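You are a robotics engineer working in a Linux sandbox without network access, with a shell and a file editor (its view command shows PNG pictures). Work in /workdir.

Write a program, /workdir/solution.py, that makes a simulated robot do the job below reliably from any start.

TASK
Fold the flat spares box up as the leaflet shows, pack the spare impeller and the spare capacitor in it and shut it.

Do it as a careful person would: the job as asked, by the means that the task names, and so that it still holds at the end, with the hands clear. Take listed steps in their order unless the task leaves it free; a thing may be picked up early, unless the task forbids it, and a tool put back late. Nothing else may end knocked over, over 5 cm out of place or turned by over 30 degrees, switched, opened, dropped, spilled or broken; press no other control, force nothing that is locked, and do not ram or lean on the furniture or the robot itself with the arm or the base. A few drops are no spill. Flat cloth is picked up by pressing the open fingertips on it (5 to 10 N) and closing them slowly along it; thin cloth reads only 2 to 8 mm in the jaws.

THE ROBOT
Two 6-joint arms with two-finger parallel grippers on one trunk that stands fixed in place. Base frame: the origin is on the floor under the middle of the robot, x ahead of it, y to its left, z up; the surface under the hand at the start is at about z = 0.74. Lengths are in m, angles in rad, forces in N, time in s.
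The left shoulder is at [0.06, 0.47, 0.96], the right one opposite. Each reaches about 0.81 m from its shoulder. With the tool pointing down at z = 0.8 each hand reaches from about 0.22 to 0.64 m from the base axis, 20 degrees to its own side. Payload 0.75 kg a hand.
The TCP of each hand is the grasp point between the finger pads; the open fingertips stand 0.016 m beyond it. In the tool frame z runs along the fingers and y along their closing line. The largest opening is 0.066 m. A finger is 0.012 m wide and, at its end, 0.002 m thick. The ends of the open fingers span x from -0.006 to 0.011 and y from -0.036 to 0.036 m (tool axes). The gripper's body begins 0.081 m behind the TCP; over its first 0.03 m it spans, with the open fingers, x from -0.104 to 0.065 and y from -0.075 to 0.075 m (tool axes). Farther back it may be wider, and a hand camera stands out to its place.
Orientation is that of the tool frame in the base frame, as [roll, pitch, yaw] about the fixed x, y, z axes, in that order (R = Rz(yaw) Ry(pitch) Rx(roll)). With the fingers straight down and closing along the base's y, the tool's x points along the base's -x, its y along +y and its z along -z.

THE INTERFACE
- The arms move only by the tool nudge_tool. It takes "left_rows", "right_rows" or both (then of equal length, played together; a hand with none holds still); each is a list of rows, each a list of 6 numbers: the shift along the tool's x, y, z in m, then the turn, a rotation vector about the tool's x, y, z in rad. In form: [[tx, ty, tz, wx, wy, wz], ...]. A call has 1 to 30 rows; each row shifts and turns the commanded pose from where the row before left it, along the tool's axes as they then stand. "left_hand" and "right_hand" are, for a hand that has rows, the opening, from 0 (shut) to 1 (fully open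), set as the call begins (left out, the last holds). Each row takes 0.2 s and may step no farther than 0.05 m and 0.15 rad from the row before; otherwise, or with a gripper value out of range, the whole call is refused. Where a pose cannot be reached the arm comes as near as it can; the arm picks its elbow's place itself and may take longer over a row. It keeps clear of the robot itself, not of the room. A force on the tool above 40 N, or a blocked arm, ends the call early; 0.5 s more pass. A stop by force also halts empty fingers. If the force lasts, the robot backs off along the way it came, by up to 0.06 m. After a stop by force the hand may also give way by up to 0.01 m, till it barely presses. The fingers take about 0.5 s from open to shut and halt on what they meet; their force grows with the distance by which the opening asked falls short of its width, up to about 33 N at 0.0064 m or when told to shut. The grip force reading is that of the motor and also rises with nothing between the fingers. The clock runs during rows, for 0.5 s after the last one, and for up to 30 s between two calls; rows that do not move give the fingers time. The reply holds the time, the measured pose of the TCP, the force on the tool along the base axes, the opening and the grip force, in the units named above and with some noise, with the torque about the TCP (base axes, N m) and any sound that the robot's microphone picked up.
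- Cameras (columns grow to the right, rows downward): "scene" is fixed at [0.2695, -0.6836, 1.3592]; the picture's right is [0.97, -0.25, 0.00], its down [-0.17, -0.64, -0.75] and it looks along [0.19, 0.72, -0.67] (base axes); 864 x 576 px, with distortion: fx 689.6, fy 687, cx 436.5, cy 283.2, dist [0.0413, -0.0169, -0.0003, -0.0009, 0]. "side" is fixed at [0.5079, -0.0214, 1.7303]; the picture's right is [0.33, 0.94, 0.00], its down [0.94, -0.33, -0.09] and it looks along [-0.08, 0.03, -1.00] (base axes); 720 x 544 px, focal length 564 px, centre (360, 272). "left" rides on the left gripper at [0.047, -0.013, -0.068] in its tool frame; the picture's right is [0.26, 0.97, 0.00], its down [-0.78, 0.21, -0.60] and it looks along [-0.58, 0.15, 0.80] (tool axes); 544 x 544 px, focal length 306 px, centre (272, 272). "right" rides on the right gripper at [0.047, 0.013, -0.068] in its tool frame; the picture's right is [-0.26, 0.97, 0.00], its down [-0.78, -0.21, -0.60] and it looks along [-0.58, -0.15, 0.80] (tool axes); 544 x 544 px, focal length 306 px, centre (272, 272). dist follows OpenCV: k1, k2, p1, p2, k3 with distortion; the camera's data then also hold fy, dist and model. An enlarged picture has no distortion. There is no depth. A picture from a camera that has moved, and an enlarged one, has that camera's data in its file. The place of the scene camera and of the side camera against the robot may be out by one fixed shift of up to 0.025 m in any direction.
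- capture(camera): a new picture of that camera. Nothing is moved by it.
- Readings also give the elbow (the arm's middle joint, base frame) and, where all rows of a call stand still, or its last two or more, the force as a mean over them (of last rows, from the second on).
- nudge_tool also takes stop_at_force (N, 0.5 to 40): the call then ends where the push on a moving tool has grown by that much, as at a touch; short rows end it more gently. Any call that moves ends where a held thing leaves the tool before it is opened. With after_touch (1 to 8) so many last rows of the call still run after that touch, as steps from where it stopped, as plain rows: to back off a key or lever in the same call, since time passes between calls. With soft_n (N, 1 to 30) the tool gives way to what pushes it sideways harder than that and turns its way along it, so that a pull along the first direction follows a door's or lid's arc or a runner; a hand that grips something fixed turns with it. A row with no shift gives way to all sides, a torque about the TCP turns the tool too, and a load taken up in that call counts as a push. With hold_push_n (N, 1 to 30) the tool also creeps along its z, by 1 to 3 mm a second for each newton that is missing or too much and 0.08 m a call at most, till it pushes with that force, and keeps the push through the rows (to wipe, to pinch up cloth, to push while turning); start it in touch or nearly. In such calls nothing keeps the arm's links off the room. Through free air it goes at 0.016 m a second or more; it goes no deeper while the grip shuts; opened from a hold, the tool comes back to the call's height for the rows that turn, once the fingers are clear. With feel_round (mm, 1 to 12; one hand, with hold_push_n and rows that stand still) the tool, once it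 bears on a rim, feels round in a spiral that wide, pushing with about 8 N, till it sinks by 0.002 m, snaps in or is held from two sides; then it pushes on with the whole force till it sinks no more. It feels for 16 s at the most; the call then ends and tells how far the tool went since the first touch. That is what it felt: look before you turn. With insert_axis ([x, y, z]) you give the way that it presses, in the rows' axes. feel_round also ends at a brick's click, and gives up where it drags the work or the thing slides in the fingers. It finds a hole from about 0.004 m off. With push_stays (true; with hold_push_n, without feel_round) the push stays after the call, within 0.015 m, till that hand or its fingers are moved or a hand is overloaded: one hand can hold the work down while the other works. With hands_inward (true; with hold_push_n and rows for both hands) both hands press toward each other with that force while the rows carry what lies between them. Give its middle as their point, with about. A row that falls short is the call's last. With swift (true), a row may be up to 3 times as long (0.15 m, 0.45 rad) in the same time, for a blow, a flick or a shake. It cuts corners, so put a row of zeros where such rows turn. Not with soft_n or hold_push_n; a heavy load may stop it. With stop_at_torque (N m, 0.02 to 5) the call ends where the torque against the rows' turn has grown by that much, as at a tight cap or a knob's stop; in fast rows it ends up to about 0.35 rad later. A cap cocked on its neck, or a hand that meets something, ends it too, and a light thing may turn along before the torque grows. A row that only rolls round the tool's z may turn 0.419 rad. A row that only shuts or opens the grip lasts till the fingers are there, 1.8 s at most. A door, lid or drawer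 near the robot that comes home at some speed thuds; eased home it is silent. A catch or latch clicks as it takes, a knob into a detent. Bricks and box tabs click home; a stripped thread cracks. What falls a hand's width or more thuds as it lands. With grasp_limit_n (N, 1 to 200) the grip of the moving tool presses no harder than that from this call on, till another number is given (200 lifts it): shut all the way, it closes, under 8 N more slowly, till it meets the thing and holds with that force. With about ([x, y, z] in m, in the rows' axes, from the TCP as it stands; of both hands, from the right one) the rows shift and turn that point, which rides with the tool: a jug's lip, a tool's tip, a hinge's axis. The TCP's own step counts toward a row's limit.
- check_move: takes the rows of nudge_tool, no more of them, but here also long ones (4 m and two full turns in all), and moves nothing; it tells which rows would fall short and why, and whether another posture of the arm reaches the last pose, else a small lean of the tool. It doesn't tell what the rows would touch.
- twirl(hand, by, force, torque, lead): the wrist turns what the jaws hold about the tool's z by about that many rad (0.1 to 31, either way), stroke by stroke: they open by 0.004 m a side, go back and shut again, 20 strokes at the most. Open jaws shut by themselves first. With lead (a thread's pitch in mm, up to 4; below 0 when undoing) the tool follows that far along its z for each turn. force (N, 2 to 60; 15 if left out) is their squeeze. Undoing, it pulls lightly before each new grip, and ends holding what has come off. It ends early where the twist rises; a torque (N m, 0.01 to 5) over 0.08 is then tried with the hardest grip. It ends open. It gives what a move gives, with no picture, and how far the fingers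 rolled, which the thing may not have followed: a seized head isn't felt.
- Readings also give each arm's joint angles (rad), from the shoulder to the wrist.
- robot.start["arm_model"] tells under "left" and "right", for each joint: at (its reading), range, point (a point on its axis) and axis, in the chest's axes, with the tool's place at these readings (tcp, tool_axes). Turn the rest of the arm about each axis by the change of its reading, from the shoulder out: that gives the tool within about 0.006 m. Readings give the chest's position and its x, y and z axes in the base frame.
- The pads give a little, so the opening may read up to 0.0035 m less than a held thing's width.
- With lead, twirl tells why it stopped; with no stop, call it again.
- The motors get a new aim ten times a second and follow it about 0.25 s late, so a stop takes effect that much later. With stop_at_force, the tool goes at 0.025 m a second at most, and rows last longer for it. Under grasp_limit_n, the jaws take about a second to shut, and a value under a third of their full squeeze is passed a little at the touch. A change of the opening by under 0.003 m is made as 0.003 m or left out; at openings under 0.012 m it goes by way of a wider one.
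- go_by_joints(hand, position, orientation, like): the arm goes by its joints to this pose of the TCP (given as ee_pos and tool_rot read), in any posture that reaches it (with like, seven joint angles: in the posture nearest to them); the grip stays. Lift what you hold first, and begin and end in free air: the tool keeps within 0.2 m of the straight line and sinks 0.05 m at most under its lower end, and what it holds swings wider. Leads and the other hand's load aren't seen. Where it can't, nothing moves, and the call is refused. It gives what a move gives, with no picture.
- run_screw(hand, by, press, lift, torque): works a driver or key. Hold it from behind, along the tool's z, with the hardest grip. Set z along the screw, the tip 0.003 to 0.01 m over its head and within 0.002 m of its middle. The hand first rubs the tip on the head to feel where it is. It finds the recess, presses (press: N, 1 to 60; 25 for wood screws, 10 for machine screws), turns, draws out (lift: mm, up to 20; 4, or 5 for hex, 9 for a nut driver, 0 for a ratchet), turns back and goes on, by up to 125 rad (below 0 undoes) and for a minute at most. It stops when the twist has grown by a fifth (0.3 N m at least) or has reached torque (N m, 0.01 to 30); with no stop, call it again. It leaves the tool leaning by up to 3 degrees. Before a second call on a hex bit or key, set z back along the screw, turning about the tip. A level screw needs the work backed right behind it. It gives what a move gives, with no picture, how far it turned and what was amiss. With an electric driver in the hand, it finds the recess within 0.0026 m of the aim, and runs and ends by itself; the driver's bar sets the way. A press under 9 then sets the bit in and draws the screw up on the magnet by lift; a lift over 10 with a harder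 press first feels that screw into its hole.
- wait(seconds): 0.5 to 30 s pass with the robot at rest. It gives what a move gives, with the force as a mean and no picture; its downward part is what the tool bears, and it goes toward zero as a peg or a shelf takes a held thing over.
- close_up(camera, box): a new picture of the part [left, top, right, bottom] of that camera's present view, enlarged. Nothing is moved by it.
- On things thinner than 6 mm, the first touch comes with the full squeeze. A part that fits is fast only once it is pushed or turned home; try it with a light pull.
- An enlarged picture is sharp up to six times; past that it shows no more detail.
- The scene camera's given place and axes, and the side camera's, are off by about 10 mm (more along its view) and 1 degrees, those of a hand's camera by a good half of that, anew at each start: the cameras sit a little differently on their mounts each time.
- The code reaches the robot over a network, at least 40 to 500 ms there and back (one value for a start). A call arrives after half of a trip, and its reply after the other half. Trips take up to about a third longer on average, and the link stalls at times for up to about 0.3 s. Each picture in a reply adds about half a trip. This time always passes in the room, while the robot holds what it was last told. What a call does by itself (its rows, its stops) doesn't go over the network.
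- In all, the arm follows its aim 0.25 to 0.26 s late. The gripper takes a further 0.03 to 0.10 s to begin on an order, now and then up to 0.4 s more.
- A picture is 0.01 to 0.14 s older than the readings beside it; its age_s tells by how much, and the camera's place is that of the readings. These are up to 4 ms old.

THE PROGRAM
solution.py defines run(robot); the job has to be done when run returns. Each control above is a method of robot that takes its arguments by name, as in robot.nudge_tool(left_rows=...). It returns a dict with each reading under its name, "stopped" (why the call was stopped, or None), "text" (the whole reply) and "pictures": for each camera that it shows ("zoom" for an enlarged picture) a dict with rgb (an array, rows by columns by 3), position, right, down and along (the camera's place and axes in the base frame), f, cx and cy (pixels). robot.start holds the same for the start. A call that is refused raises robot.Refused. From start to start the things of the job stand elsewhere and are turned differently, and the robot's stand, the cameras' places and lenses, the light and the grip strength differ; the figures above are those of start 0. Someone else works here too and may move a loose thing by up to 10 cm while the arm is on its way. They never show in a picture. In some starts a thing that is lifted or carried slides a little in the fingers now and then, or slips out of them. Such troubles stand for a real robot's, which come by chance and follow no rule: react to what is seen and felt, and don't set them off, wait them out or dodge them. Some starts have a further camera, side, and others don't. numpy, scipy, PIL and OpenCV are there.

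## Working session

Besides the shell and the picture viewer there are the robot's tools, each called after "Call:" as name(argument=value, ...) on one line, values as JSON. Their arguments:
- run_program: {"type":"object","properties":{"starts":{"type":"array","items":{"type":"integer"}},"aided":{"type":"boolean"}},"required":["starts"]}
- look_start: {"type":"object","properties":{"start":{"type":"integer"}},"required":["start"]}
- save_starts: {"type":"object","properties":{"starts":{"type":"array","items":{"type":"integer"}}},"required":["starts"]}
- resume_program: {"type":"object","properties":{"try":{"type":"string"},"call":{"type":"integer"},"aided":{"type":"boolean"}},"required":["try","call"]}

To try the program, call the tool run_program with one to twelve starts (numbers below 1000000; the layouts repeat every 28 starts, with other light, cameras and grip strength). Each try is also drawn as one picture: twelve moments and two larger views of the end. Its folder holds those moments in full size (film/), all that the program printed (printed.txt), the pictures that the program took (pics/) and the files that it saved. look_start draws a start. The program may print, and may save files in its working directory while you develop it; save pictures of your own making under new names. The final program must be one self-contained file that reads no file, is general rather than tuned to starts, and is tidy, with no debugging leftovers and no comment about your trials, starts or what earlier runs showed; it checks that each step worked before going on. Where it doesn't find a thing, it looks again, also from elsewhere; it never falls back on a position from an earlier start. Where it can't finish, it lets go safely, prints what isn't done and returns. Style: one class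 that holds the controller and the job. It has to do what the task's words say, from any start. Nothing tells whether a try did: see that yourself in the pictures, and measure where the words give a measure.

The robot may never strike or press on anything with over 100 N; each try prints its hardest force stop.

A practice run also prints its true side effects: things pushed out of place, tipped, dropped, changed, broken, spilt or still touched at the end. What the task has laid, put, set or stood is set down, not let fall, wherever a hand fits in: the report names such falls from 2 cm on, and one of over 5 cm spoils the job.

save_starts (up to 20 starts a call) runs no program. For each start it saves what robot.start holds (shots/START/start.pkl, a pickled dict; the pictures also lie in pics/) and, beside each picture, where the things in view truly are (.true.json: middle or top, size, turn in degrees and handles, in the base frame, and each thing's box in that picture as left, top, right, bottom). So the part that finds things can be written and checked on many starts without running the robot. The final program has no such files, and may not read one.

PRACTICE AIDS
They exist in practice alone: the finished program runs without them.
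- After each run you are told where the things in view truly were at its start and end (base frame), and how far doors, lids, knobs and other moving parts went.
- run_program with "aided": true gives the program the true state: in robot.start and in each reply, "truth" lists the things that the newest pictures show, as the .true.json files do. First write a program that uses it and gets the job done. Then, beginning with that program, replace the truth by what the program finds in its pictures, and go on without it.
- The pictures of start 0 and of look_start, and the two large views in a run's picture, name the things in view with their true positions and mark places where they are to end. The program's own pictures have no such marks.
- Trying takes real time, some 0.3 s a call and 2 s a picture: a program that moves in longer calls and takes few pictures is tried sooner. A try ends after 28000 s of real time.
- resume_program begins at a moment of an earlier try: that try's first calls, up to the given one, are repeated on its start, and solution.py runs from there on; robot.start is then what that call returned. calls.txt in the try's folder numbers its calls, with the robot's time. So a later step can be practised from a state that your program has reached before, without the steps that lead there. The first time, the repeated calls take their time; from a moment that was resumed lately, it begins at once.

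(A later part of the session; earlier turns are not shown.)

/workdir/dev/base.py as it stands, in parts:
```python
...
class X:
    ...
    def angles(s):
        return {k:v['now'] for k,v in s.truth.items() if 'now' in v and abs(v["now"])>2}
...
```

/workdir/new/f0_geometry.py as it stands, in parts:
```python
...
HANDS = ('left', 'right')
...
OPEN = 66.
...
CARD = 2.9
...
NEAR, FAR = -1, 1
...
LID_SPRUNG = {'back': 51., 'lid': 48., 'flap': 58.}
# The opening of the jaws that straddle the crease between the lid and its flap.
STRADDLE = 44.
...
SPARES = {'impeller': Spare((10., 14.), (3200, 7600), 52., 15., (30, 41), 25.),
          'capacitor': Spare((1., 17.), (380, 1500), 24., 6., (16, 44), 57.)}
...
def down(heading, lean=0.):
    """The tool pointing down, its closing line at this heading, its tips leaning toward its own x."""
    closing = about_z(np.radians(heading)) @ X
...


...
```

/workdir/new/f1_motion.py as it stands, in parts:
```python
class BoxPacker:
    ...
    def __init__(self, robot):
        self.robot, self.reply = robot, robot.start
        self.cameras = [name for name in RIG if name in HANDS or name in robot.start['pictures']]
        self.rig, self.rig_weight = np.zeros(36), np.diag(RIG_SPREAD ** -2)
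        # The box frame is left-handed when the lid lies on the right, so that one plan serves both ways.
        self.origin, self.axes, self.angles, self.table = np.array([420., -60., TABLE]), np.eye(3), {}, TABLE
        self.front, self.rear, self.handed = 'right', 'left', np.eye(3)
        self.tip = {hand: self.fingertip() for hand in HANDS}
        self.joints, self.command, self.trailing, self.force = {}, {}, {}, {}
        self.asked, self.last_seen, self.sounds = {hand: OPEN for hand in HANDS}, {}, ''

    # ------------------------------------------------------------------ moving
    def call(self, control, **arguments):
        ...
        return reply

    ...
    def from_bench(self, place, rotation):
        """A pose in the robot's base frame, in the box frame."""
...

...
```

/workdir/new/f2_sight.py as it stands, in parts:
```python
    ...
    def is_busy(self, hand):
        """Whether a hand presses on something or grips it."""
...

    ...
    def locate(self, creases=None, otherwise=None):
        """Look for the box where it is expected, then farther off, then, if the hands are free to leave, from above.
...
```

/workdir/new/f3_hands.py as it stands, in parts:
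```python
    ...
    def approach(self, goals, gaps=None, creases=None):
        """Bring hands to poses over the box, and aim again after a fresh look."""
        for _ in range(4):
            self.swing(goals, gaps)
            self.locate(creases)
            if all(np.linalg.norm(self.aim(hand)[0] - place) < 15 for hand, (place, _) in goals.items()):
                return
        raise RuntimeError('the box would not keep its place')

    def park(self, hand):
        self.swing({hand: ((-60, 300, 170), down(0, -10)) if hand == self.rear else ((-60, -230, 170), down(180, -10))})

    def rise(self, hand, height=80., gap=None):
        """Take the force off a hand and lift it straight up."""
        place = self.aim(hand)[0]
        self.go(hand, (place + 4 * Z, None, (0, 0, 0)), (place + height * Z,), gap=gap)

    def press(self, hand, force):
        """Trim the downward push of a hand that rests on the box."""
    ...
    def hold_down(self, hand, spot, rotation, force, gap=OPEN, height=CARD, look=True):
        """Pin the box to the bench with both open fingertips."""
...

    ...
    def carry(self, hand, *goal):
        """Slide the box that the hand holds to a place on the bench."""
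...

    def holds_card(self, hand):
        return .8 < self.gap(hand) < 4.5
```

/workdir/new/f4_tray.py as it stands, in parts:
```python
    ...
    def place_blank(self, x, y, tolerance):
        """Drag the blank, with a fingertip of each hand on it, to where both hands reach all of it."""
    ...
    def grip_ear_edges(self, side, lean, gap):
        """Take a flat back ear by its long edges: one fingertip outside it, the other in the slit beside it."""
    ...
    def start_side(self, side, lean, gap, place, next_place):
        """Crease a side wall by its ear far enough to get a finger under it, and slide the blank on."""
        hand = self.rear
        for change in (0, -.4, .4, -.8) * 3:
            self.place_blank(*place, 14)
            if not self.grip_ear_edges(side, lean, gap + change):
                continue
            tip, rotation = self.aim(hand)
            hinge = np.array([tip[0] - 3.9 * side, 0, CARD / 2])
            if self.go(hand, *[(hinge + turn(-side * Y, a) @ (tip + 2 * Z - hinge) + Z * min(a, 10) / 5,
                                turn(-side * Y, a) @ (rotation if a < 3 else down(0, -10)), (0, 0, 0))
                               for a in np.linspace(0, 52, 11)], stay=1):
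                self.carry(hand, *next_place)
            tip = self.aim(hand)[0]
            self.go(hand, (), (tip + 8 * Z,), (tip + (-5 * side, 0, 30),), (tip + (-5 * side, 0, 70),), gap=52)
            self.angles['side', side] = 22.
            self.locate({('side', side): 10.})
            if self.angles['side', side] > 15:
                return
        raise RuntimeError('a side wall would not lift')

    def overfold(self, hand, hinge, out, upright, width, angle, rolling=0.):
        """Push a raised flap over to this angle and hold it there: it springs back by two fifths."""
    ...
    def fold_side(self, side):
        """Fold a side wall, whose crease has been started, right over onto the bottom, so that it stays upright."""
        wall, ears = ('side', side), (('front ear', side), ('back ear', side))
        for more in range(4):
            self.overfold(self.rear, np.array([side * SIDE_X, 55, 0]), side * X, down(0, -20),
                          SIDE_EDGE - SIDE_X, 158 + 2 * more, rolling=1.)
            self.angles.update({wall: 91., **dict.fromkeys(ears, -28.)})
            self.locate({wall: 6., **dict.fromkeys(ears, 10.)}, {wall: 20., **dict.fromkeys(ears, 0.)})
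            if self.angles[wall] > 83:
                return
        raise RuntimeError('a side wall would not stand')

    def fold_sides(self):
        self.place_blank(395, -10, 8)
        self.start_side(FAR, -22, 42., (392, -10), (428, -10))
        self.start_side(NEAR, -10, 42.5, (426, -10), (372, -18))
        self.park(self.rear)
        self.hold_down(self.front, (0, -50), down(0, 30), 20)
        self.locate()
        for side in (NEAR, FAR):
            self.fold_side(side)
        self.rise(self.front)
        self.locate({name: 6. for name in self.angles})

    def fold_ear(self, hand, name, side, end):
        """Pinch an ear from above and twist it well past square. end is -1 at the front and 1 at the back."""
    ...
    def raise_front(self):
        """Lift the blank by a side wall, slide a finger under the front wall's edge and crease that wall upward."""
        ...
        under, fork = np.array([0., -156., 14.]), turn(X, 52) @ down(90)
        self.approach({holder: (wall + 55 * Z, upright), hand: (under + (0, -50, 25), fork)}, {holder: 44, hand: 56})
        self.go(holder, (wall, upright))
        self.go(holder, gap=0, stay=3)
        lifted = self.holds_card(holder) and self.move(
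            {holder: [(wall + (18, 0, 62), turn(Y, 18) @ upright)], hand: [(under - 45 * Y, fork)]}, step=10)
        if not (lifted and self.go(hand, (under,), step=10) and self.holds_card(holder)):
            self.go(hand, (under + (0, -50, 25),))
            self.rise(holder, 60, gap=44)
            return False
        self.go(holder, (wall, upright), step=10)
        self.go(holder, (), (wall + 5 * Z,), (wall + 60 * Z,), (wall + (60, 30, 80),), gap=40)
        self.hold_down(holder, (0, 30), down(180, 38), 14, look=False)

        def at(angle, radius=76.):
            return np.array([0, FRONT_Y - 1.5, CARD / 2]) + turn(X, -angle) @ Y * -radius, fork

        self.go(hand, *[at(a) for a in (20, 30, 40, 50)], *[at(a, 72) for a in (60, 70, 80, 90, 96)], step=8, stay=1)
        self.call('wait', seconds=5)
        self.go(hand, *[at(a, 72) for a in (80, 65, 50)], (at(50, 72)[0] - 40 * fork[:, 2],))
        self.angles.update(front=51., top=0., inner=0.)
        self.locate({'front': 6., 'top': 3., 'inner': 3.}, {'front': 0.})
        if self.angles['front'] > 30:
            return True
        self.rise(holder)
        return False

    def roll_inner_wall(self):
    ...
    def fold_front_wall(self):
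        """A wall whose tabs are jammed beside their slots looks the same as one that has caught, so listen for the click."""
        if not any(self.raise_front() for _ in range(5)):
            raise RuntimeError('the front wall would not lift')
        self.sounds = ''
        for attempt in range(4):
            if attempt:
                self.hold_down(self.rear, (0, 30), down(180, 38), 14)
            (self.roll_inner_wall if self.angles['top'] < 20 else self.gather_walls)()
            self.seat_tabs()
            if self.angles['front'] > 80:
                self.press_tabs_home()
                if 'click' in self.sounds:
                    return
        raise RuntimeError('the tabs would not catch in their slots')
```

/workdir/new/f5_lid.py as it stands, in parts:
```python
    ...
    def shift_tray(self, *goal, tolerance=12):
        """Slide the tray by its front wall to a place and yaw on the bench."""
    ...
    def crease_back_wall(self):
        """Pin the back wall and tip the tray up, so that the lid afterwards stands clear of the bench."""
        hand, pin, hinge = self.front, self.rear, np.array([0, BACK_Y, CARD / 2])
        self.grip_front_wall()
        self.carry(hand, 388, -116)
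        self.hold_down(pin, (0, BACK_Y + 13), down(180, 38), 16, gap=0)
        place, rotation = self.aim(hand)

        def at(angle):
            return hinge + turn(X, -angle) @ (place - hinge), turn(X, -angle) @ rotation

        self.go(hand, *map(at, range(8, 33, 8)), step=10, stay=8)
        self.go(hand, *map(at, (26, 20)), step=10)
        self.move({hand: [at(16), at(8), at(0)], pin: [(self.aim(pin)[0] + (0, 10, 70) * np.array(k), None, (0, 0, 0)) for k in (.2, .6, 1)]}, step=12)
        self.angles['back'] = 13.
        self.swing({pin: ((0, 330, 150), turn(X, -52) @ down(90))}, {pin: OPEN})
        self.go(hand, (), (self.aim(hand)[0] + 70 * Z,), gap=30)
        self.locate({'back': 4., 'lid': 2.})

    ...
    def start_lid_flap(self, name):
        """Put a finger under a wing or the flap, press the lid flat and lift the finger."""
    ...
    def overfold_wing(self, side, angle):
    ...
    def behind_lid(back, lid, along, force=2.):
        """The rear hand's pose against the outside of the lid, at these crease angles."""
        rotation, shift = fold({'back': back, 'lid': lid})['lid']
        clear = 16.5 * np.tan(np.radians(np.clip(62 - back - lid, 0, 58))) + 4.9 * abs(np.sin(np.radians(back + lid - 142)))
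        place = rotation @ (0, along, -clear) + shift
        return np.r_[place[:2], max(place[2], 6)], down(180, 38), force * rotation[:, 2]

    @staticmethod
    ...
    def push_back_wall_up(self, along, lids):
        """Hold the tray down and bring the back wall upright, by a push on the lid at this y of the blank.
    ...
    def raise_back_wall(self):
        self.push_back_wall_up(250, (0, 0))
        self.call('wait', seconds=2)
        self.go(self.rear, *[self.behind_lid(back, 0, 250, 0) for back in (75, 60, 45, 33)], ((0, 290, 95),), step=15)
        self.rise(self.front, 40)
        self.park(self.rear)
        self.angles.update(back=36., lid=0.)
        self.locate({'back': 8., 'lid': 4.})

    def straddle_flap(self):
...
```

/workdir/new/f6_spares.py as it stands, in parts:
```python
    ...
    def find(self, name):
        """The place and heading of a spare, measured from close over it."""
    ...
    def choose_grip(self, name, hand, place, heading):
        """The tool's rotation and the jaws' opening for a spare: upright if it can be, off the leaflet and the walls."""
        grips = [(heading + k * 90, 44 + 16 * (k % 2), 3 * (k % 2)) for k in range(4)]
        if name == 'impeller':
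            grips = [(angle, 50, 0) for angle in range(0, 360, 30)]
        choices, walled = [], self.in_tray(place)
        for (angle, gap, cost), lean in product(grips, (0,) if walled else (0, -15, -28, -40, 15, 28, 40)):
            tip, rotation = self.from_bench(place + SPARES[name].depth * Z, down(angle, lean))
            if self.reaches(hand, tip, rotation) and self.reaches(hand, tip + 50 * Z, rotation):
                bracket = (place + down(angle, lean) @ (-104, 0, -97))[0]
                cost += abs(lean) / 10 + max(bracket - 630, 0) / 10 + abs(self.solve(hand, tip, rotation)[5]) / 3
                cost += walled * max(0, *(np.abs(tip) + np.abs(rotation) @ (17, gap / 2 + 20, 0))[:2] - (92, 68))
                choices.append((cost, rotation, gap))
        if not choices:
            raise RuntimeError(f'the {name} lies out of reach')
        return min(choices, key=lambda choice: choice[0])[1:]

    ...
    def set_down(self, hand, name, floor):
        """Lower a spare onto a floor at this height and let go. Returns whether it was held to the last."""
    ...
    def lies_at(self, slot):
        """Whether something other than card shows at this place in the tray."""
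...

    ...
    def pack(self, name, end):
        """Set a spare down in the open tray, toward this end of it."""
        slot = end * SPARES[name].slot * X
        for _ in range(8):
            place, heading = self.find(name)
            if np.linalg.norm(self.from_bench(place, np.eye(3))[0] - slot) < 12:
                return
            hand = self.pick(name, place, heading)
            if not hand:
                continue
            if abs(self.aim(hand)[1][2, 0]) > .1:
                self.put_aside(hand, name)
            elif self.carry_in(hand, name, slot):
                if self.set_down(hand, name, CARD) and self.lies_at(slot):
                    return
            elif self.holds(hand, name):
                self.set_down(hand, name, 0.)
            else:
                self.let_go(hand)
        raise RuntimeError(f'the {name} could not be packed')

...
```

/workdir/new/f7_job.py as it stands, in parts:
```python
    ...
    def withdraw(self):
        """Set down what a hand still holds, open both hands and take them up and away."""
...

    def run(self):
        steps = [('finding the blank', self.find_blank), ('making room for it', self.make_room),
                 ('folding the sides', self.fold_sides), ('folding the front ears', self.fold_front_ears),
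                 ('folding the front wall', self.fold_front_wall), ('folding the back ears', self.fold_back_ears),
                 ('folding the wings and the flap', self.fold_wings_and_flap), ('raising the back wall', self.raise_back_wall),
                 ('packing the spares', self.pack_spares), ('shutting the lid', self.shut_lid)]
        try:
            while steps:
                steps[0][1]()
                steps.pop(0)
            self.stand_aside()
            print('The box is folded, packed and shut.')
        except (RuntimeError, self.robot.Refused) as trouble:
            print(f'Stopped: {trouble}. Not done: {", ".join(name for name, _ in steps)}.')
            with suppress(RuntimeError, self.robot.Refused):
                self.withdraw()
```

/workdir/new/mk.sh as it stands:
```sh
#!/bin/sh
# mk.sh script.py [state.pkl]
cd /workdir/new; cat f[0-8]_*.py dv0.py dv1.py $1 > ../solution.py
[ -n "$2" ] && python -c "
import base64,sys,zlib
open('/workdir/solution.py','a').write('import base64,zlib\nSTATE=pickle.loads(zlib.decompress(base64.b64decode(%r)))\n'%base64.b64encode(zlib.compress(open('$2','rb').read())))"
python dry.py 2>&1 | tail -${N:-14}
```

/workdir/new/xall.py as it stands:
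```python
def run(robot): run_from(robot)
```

```bash
cd /workdir/new; python - <<'E'
def sub(p,*pairs):
    s=open(p).read()
    for a,b in pairs:
        assert s.count(a)==1,(p,a,s.count(a)); s=s.replace(a,b)
    open(p,'w').write(s)
sub('f3_hands.py',('''    def holds_card(self, hand):''','''    def tries(self, name, angle, count):
        """Count the tries at a crease until it is seen to stand beyond this angle."""
        for attempt in range(count):
            if self.angles.get(name, 0.) <= angle:
                yield attempt
        if self.angles.get(name, 0.) <= angle:
            raise RuntimeError(f'the {name if isinstance(name, str) else name[0]} panel would not stay folded')

    def holds_card(self, hand):'''))
sub('f4_tray.py',
('''        for change in (0, -.4, .4, -.8) * 3:
            self.place_blank(*place, 14)
            if not self.grip_ear_edges(side, lean, gap + change):
''','''        for attempt in self.tries(('side', side), 15, 12):
            self.place_blank(*place, 14)
            if not self.grip_ear_edges(side, lean, gap + (0, -.4, .4, -.8)[attempt % 4]):
'''),
('''            if self.angles['side', side] > 15:
                return
        raise RuntimeError('a side wall would not lift')
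''',''),
('''        for more in range(4):
            self.overfold(self.rear''','''        for more in self.tries(wall, 83, 4):
            self.overfold(self.rear'''),
('''            if self.angles[wall] > 83:
                return
        raise RuntimeError('a side wall would not stand')
''',''),
('''        self.place_blank(395, -10, 8)
''','''        if not self.angles:
            self.place_blank(395, -10, 8)
'''),
('''        self.park(self.rear)
        self.hold_down(self.front, (0, -50), down(0, 30), 20)
''','''        self.place_blank(378, -15, 24)
        self.park(self.rear)
        self.hold_down(self.front, (0, -50), down(0, 30), 20)
'''),
('''            for _ in range(4):
                self.fold_ear(hand, name, side, end)
                if self.angles[name] > 78:
                    break
            else:
                raise RuntimeError('an ear would not stay folded')
''','''            for _ in self.tries(name, 78, 4):
                self.fold_ear(hand, name, side, end)
'''),
('''            self.rise(holder, 60, gap=44)
            return False
''','''            self.rise(holder, 60, gap=44)
            self.locate()
            return
'''),
('''        if self.angles['front'] > 30:
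            return True
        self.rise(holder)
        return False
''','''        if self.angles['front'] <= 30:
            self.rise(holder)
'''),
('''        if not any(self.raise_front() for _ in range(5)):
            raise RuntimeError('the front wall would not lift')
        self.sounds = ''
        for attempt in range(4):
            if attempt:
''','''        for _ in self.tries('front', 30, 5):
            self.raise_front()
            self.sounds = ''
        for _ in range(4):
            if not self.is_busy(self.rear):
'''))
sub('f5_lid.py',
('''            for _ in range(4):
                if self.angles.get('back', 0) < 6:
                    self.crease_back_wall()
                self.start_lid_flap(name)
                if self.angles[name] > 25:
                    break
            else:
                raise RuntimeError('a wing or the flap would not lift')
        for side in (NEAR, FAR):
            for more in range(3):
                self.overfold_wing(side, 157 + 4 * more)
                if self.angles['wing', side] > 87:
                    break
            else:
                raise RuntimeError('a wing would not stand')
''','''            for _ in self.tries(name, 25, 4):
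                if self.angles.get('back', 0) < 6:
                    self.crease_back_wall()
                self.shift_tray(*LID_WORK, tolerance=35)
                self.start_lid_flap(name)
        for side in (NEAR, FAR):
            for more in self.tries(('wing', side), 87, 3):
                self.shift_tray(*LID_WORK, tolerance=35)
                self.overfold_wing(side, 157 + 4 * more)
'''),
("self.carry(hand, 388, -116)","self.carry(hand, *LID_WORK)"),
('''        return np.r_[place[:2], max(place[2], 6)], down(180, 38), force * rotation[:, 2]
''','''        return place + max(8 - place[2], 0) * np.array([0, .8, 1]), down(180, 38), force * rotation[:, 2]
'''),
('''        self.push_back_wall_up(250, (0, 0))
        self.call('wait', seconds=2)
        self.go(self.rear, *[self.behind_lid(back, 0, 250, 0) for back in (75, 60, 45, 33)], ((0, 290, 95),), step=15)
        self.rise(self.front, 40)
        self.park(self.rear)
        self.angles.update(back=36., lid=0.)
        self.locate({'back': 8., 'lid': 4.})
''','''        """Crease the back wall so far that the open lid stays clear of the bench and of the leaflet."""
        for _ in self.tries('back', 26, 3):
            self.shift_tray(*LID_WORK, tolerance=35)
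            before = self.angles['back']
            self.push_back_wall_up(250, (0, 0))
            self.call('wait', seconds=2)
            self.go(self.rear, *[self.behind_lid(back, 0, 250, 0) for back in (75, 60, 45, 33)], ((0, 290, 95),), step=15)
            self.rise(self.front, 40)
            self.park(self.rear)
            self.angles.update(back=36., lid=0.)
            self.locate({'back': 8., 'lid': 4.}, {'back': before})
'''))
sub('f0_geometry.py',('''# The opening of the jaws that straddle''','''# The place on the bench for the tray while both hands work on its lid.
LID_WORK = (388, -116)
# The opening of the jaws that straddle'''))
sub('f6_spares.py',
('''max(bracket - 630, 0) / 10''','''max(bracket - 630, 220 - bracket, 0) / 10'''),
('''        slot = end * SPARES[name].slot * X
        for _ in range(8):
            place, heading = self.find(name)
            if np.linalg.norm(self.from_bench(place, np.eye(3))[0] - slot) < 12:
                return
''','''        slot = end * SPARES[name].slot * X
        for _ in range(8):
            place, heading = self.find(name)
            if name in self.laid and np.linalg.norm(self.from_bench(place, np.eye(3))[0] - slot) < 12:
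                return
            self.laid.discard(name)
'''),
('''                if self.set_down(hand, name, CARD) and self.lies_at(slot):
                    return
''','''                if self.set_down(hand, name, CARD):
                    self.laid.add(name)
                    if self.lies_at(slot):
                        return
'''))
sub('f0_geometry.py',('''        self.asked, self.last_seen, self.sounds = {hand: OPEN for hand in HANDS}, {}, \'\'
''','''        self.asked, self.last_seen, self.laid, self.sounds = {hand: OPEN for hand in HANDS}, {}, set(), \'\'
'''))
E
grep -n "back=\|back_wall" f5_lid.py | head -20; grep -h "see raise_back" ../runs/07[4-9]*/log.txt ../runs/08*/log.txt | grep -o "back=[0-9]*" | sort | uniq -c | tr '\n' ' '; grep -h "see overfold_wi" ../runs/07[4-9]*/log.txt ../runs/08*/log.txt | grep -o "back=[0-9]*" | sort | uniq -c | tr '\n' ' '
```

```text
35:    def crease_back_wall(self):
105:                    self.crease_back_wall()
130:    def push_back_wall_up(self, along, lids):
144:    def raise_back_wall(self):
149:            self.push_back_wall_up(250, (0, 0))
154:            self.angles.update(back=36., lid=0.)
165:            self.push_back_wall_up(250, (0, 0))
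169:            self.push_back_wall_up(along, (45, 63))
200:        self.angles.update(back=88., lid=92., flap=86.)
      1 back=29       1 back=32       2 back=33       3 back=34      13 back=35       3 back=36       2 back=37       1 back=10      12 back=7      29 back=8       8 back=9 Traceback (most recent call last):
  File "<stdin>", line 150, in <module>
  File "<stdin>", line 4, in sub
AssertionError: ('f0_geometry.py', "        self.asked, self.last_seen, self.sounds = {hand: OPEN for hand in HANDS}, {}, ''\n", 0)
```

```bash
cd /workdir/new; python - <<'E'
def sub(p,*pairs):
    s=open(p).read()
    for a,b in pairs:
        assert s.count(a)==1,(p,a,s.count(a)); s=s.replace(a,b)
    open(p,'w').write(s)
sub('f1_motion.py',("self.asked, self.last_seen, self.sounds = {hand: OPEN for hand in HANDS}, {}, ''","self.asked, self.last_seen, self.laid, self.sounds = {hand: OPEN for hand in HANDS}, {}, set(), ''"))
sub('f5_lid.py',("self.tries('back', 26, 3)","self.tries('back', 24, 3)"))
sub('f7_job.py',('''    def run(self):
''','''    def persist(self, step):
        """Do a step; after trouble let go, look at the box afresh and take the step up again from where it stands."""
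        try:
            step()
        except (RuntimeError, self.robot.Refused):
            self.withdraw()
            self.locate(dict.fromkeys(self.angles, 10.))
            step()

    def run(self):
'''),('''                steps[0][1]()
''','''                self.persist(steps[0][1])
'''))
E
./mk.sh xall.py; N=400 ./mk.sh xall.py | grep -i "!!\|error\|give" | grep -v "flap=\|lid=" | cut -c1-150; sed -n '/def fold_sides/,/def fold_ear(/p' f4_tray.py
```

```text
  lies True 
DONE pack_spares 699 cpu 1
   TEXT ['heard: click']
   TEXT ['heard: click']
   !! straddle_fl:19 l.brk-flap=-1 l.brk-lid=-1 l.motor-flap=0 l.motor-lid=5
   TEXT ['heard: click']
   TEXT ['heard: click']
   TEXT ['heard: click']
   !! tuck_lid_in:11 l.rail-flap=-1 l.motor-flap=-1 l.motor-lid=-0 l.cam-flap=-0
   TEXT ['heard: click']
DONE shut_lid 800 cpu 1
The box is folded, packed and shut.
 
time 807
   !! fold_ear:22 l.reach=13
   !! overfold:14 l.cam-('wing', 1)=7
   !! carry:3 r.cam-('wing', -1)=-0
    def fold_sides(self):
        if not self.angles:
            self.place_blank(395, -10, 8)
        self.start_side(FAR, -22, 42., (392, -10), (428, -10))
        self.start_side(NEAR, -10, 42.5, (426, -10), (372, -18))
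        self.place_blank(378, -15, 24)
        self.park(self.rear)
        self.hold_down(self.front, (0, -50), down(0, 30), 20)
        self.locate()
        for side in (NEAR, FAR):
            self.fold_side(side)
        self.rise(self.front)
        self.locate({name: 6. for name in self.angles})

    def fold_ear(self, hand, name, side, end):
```

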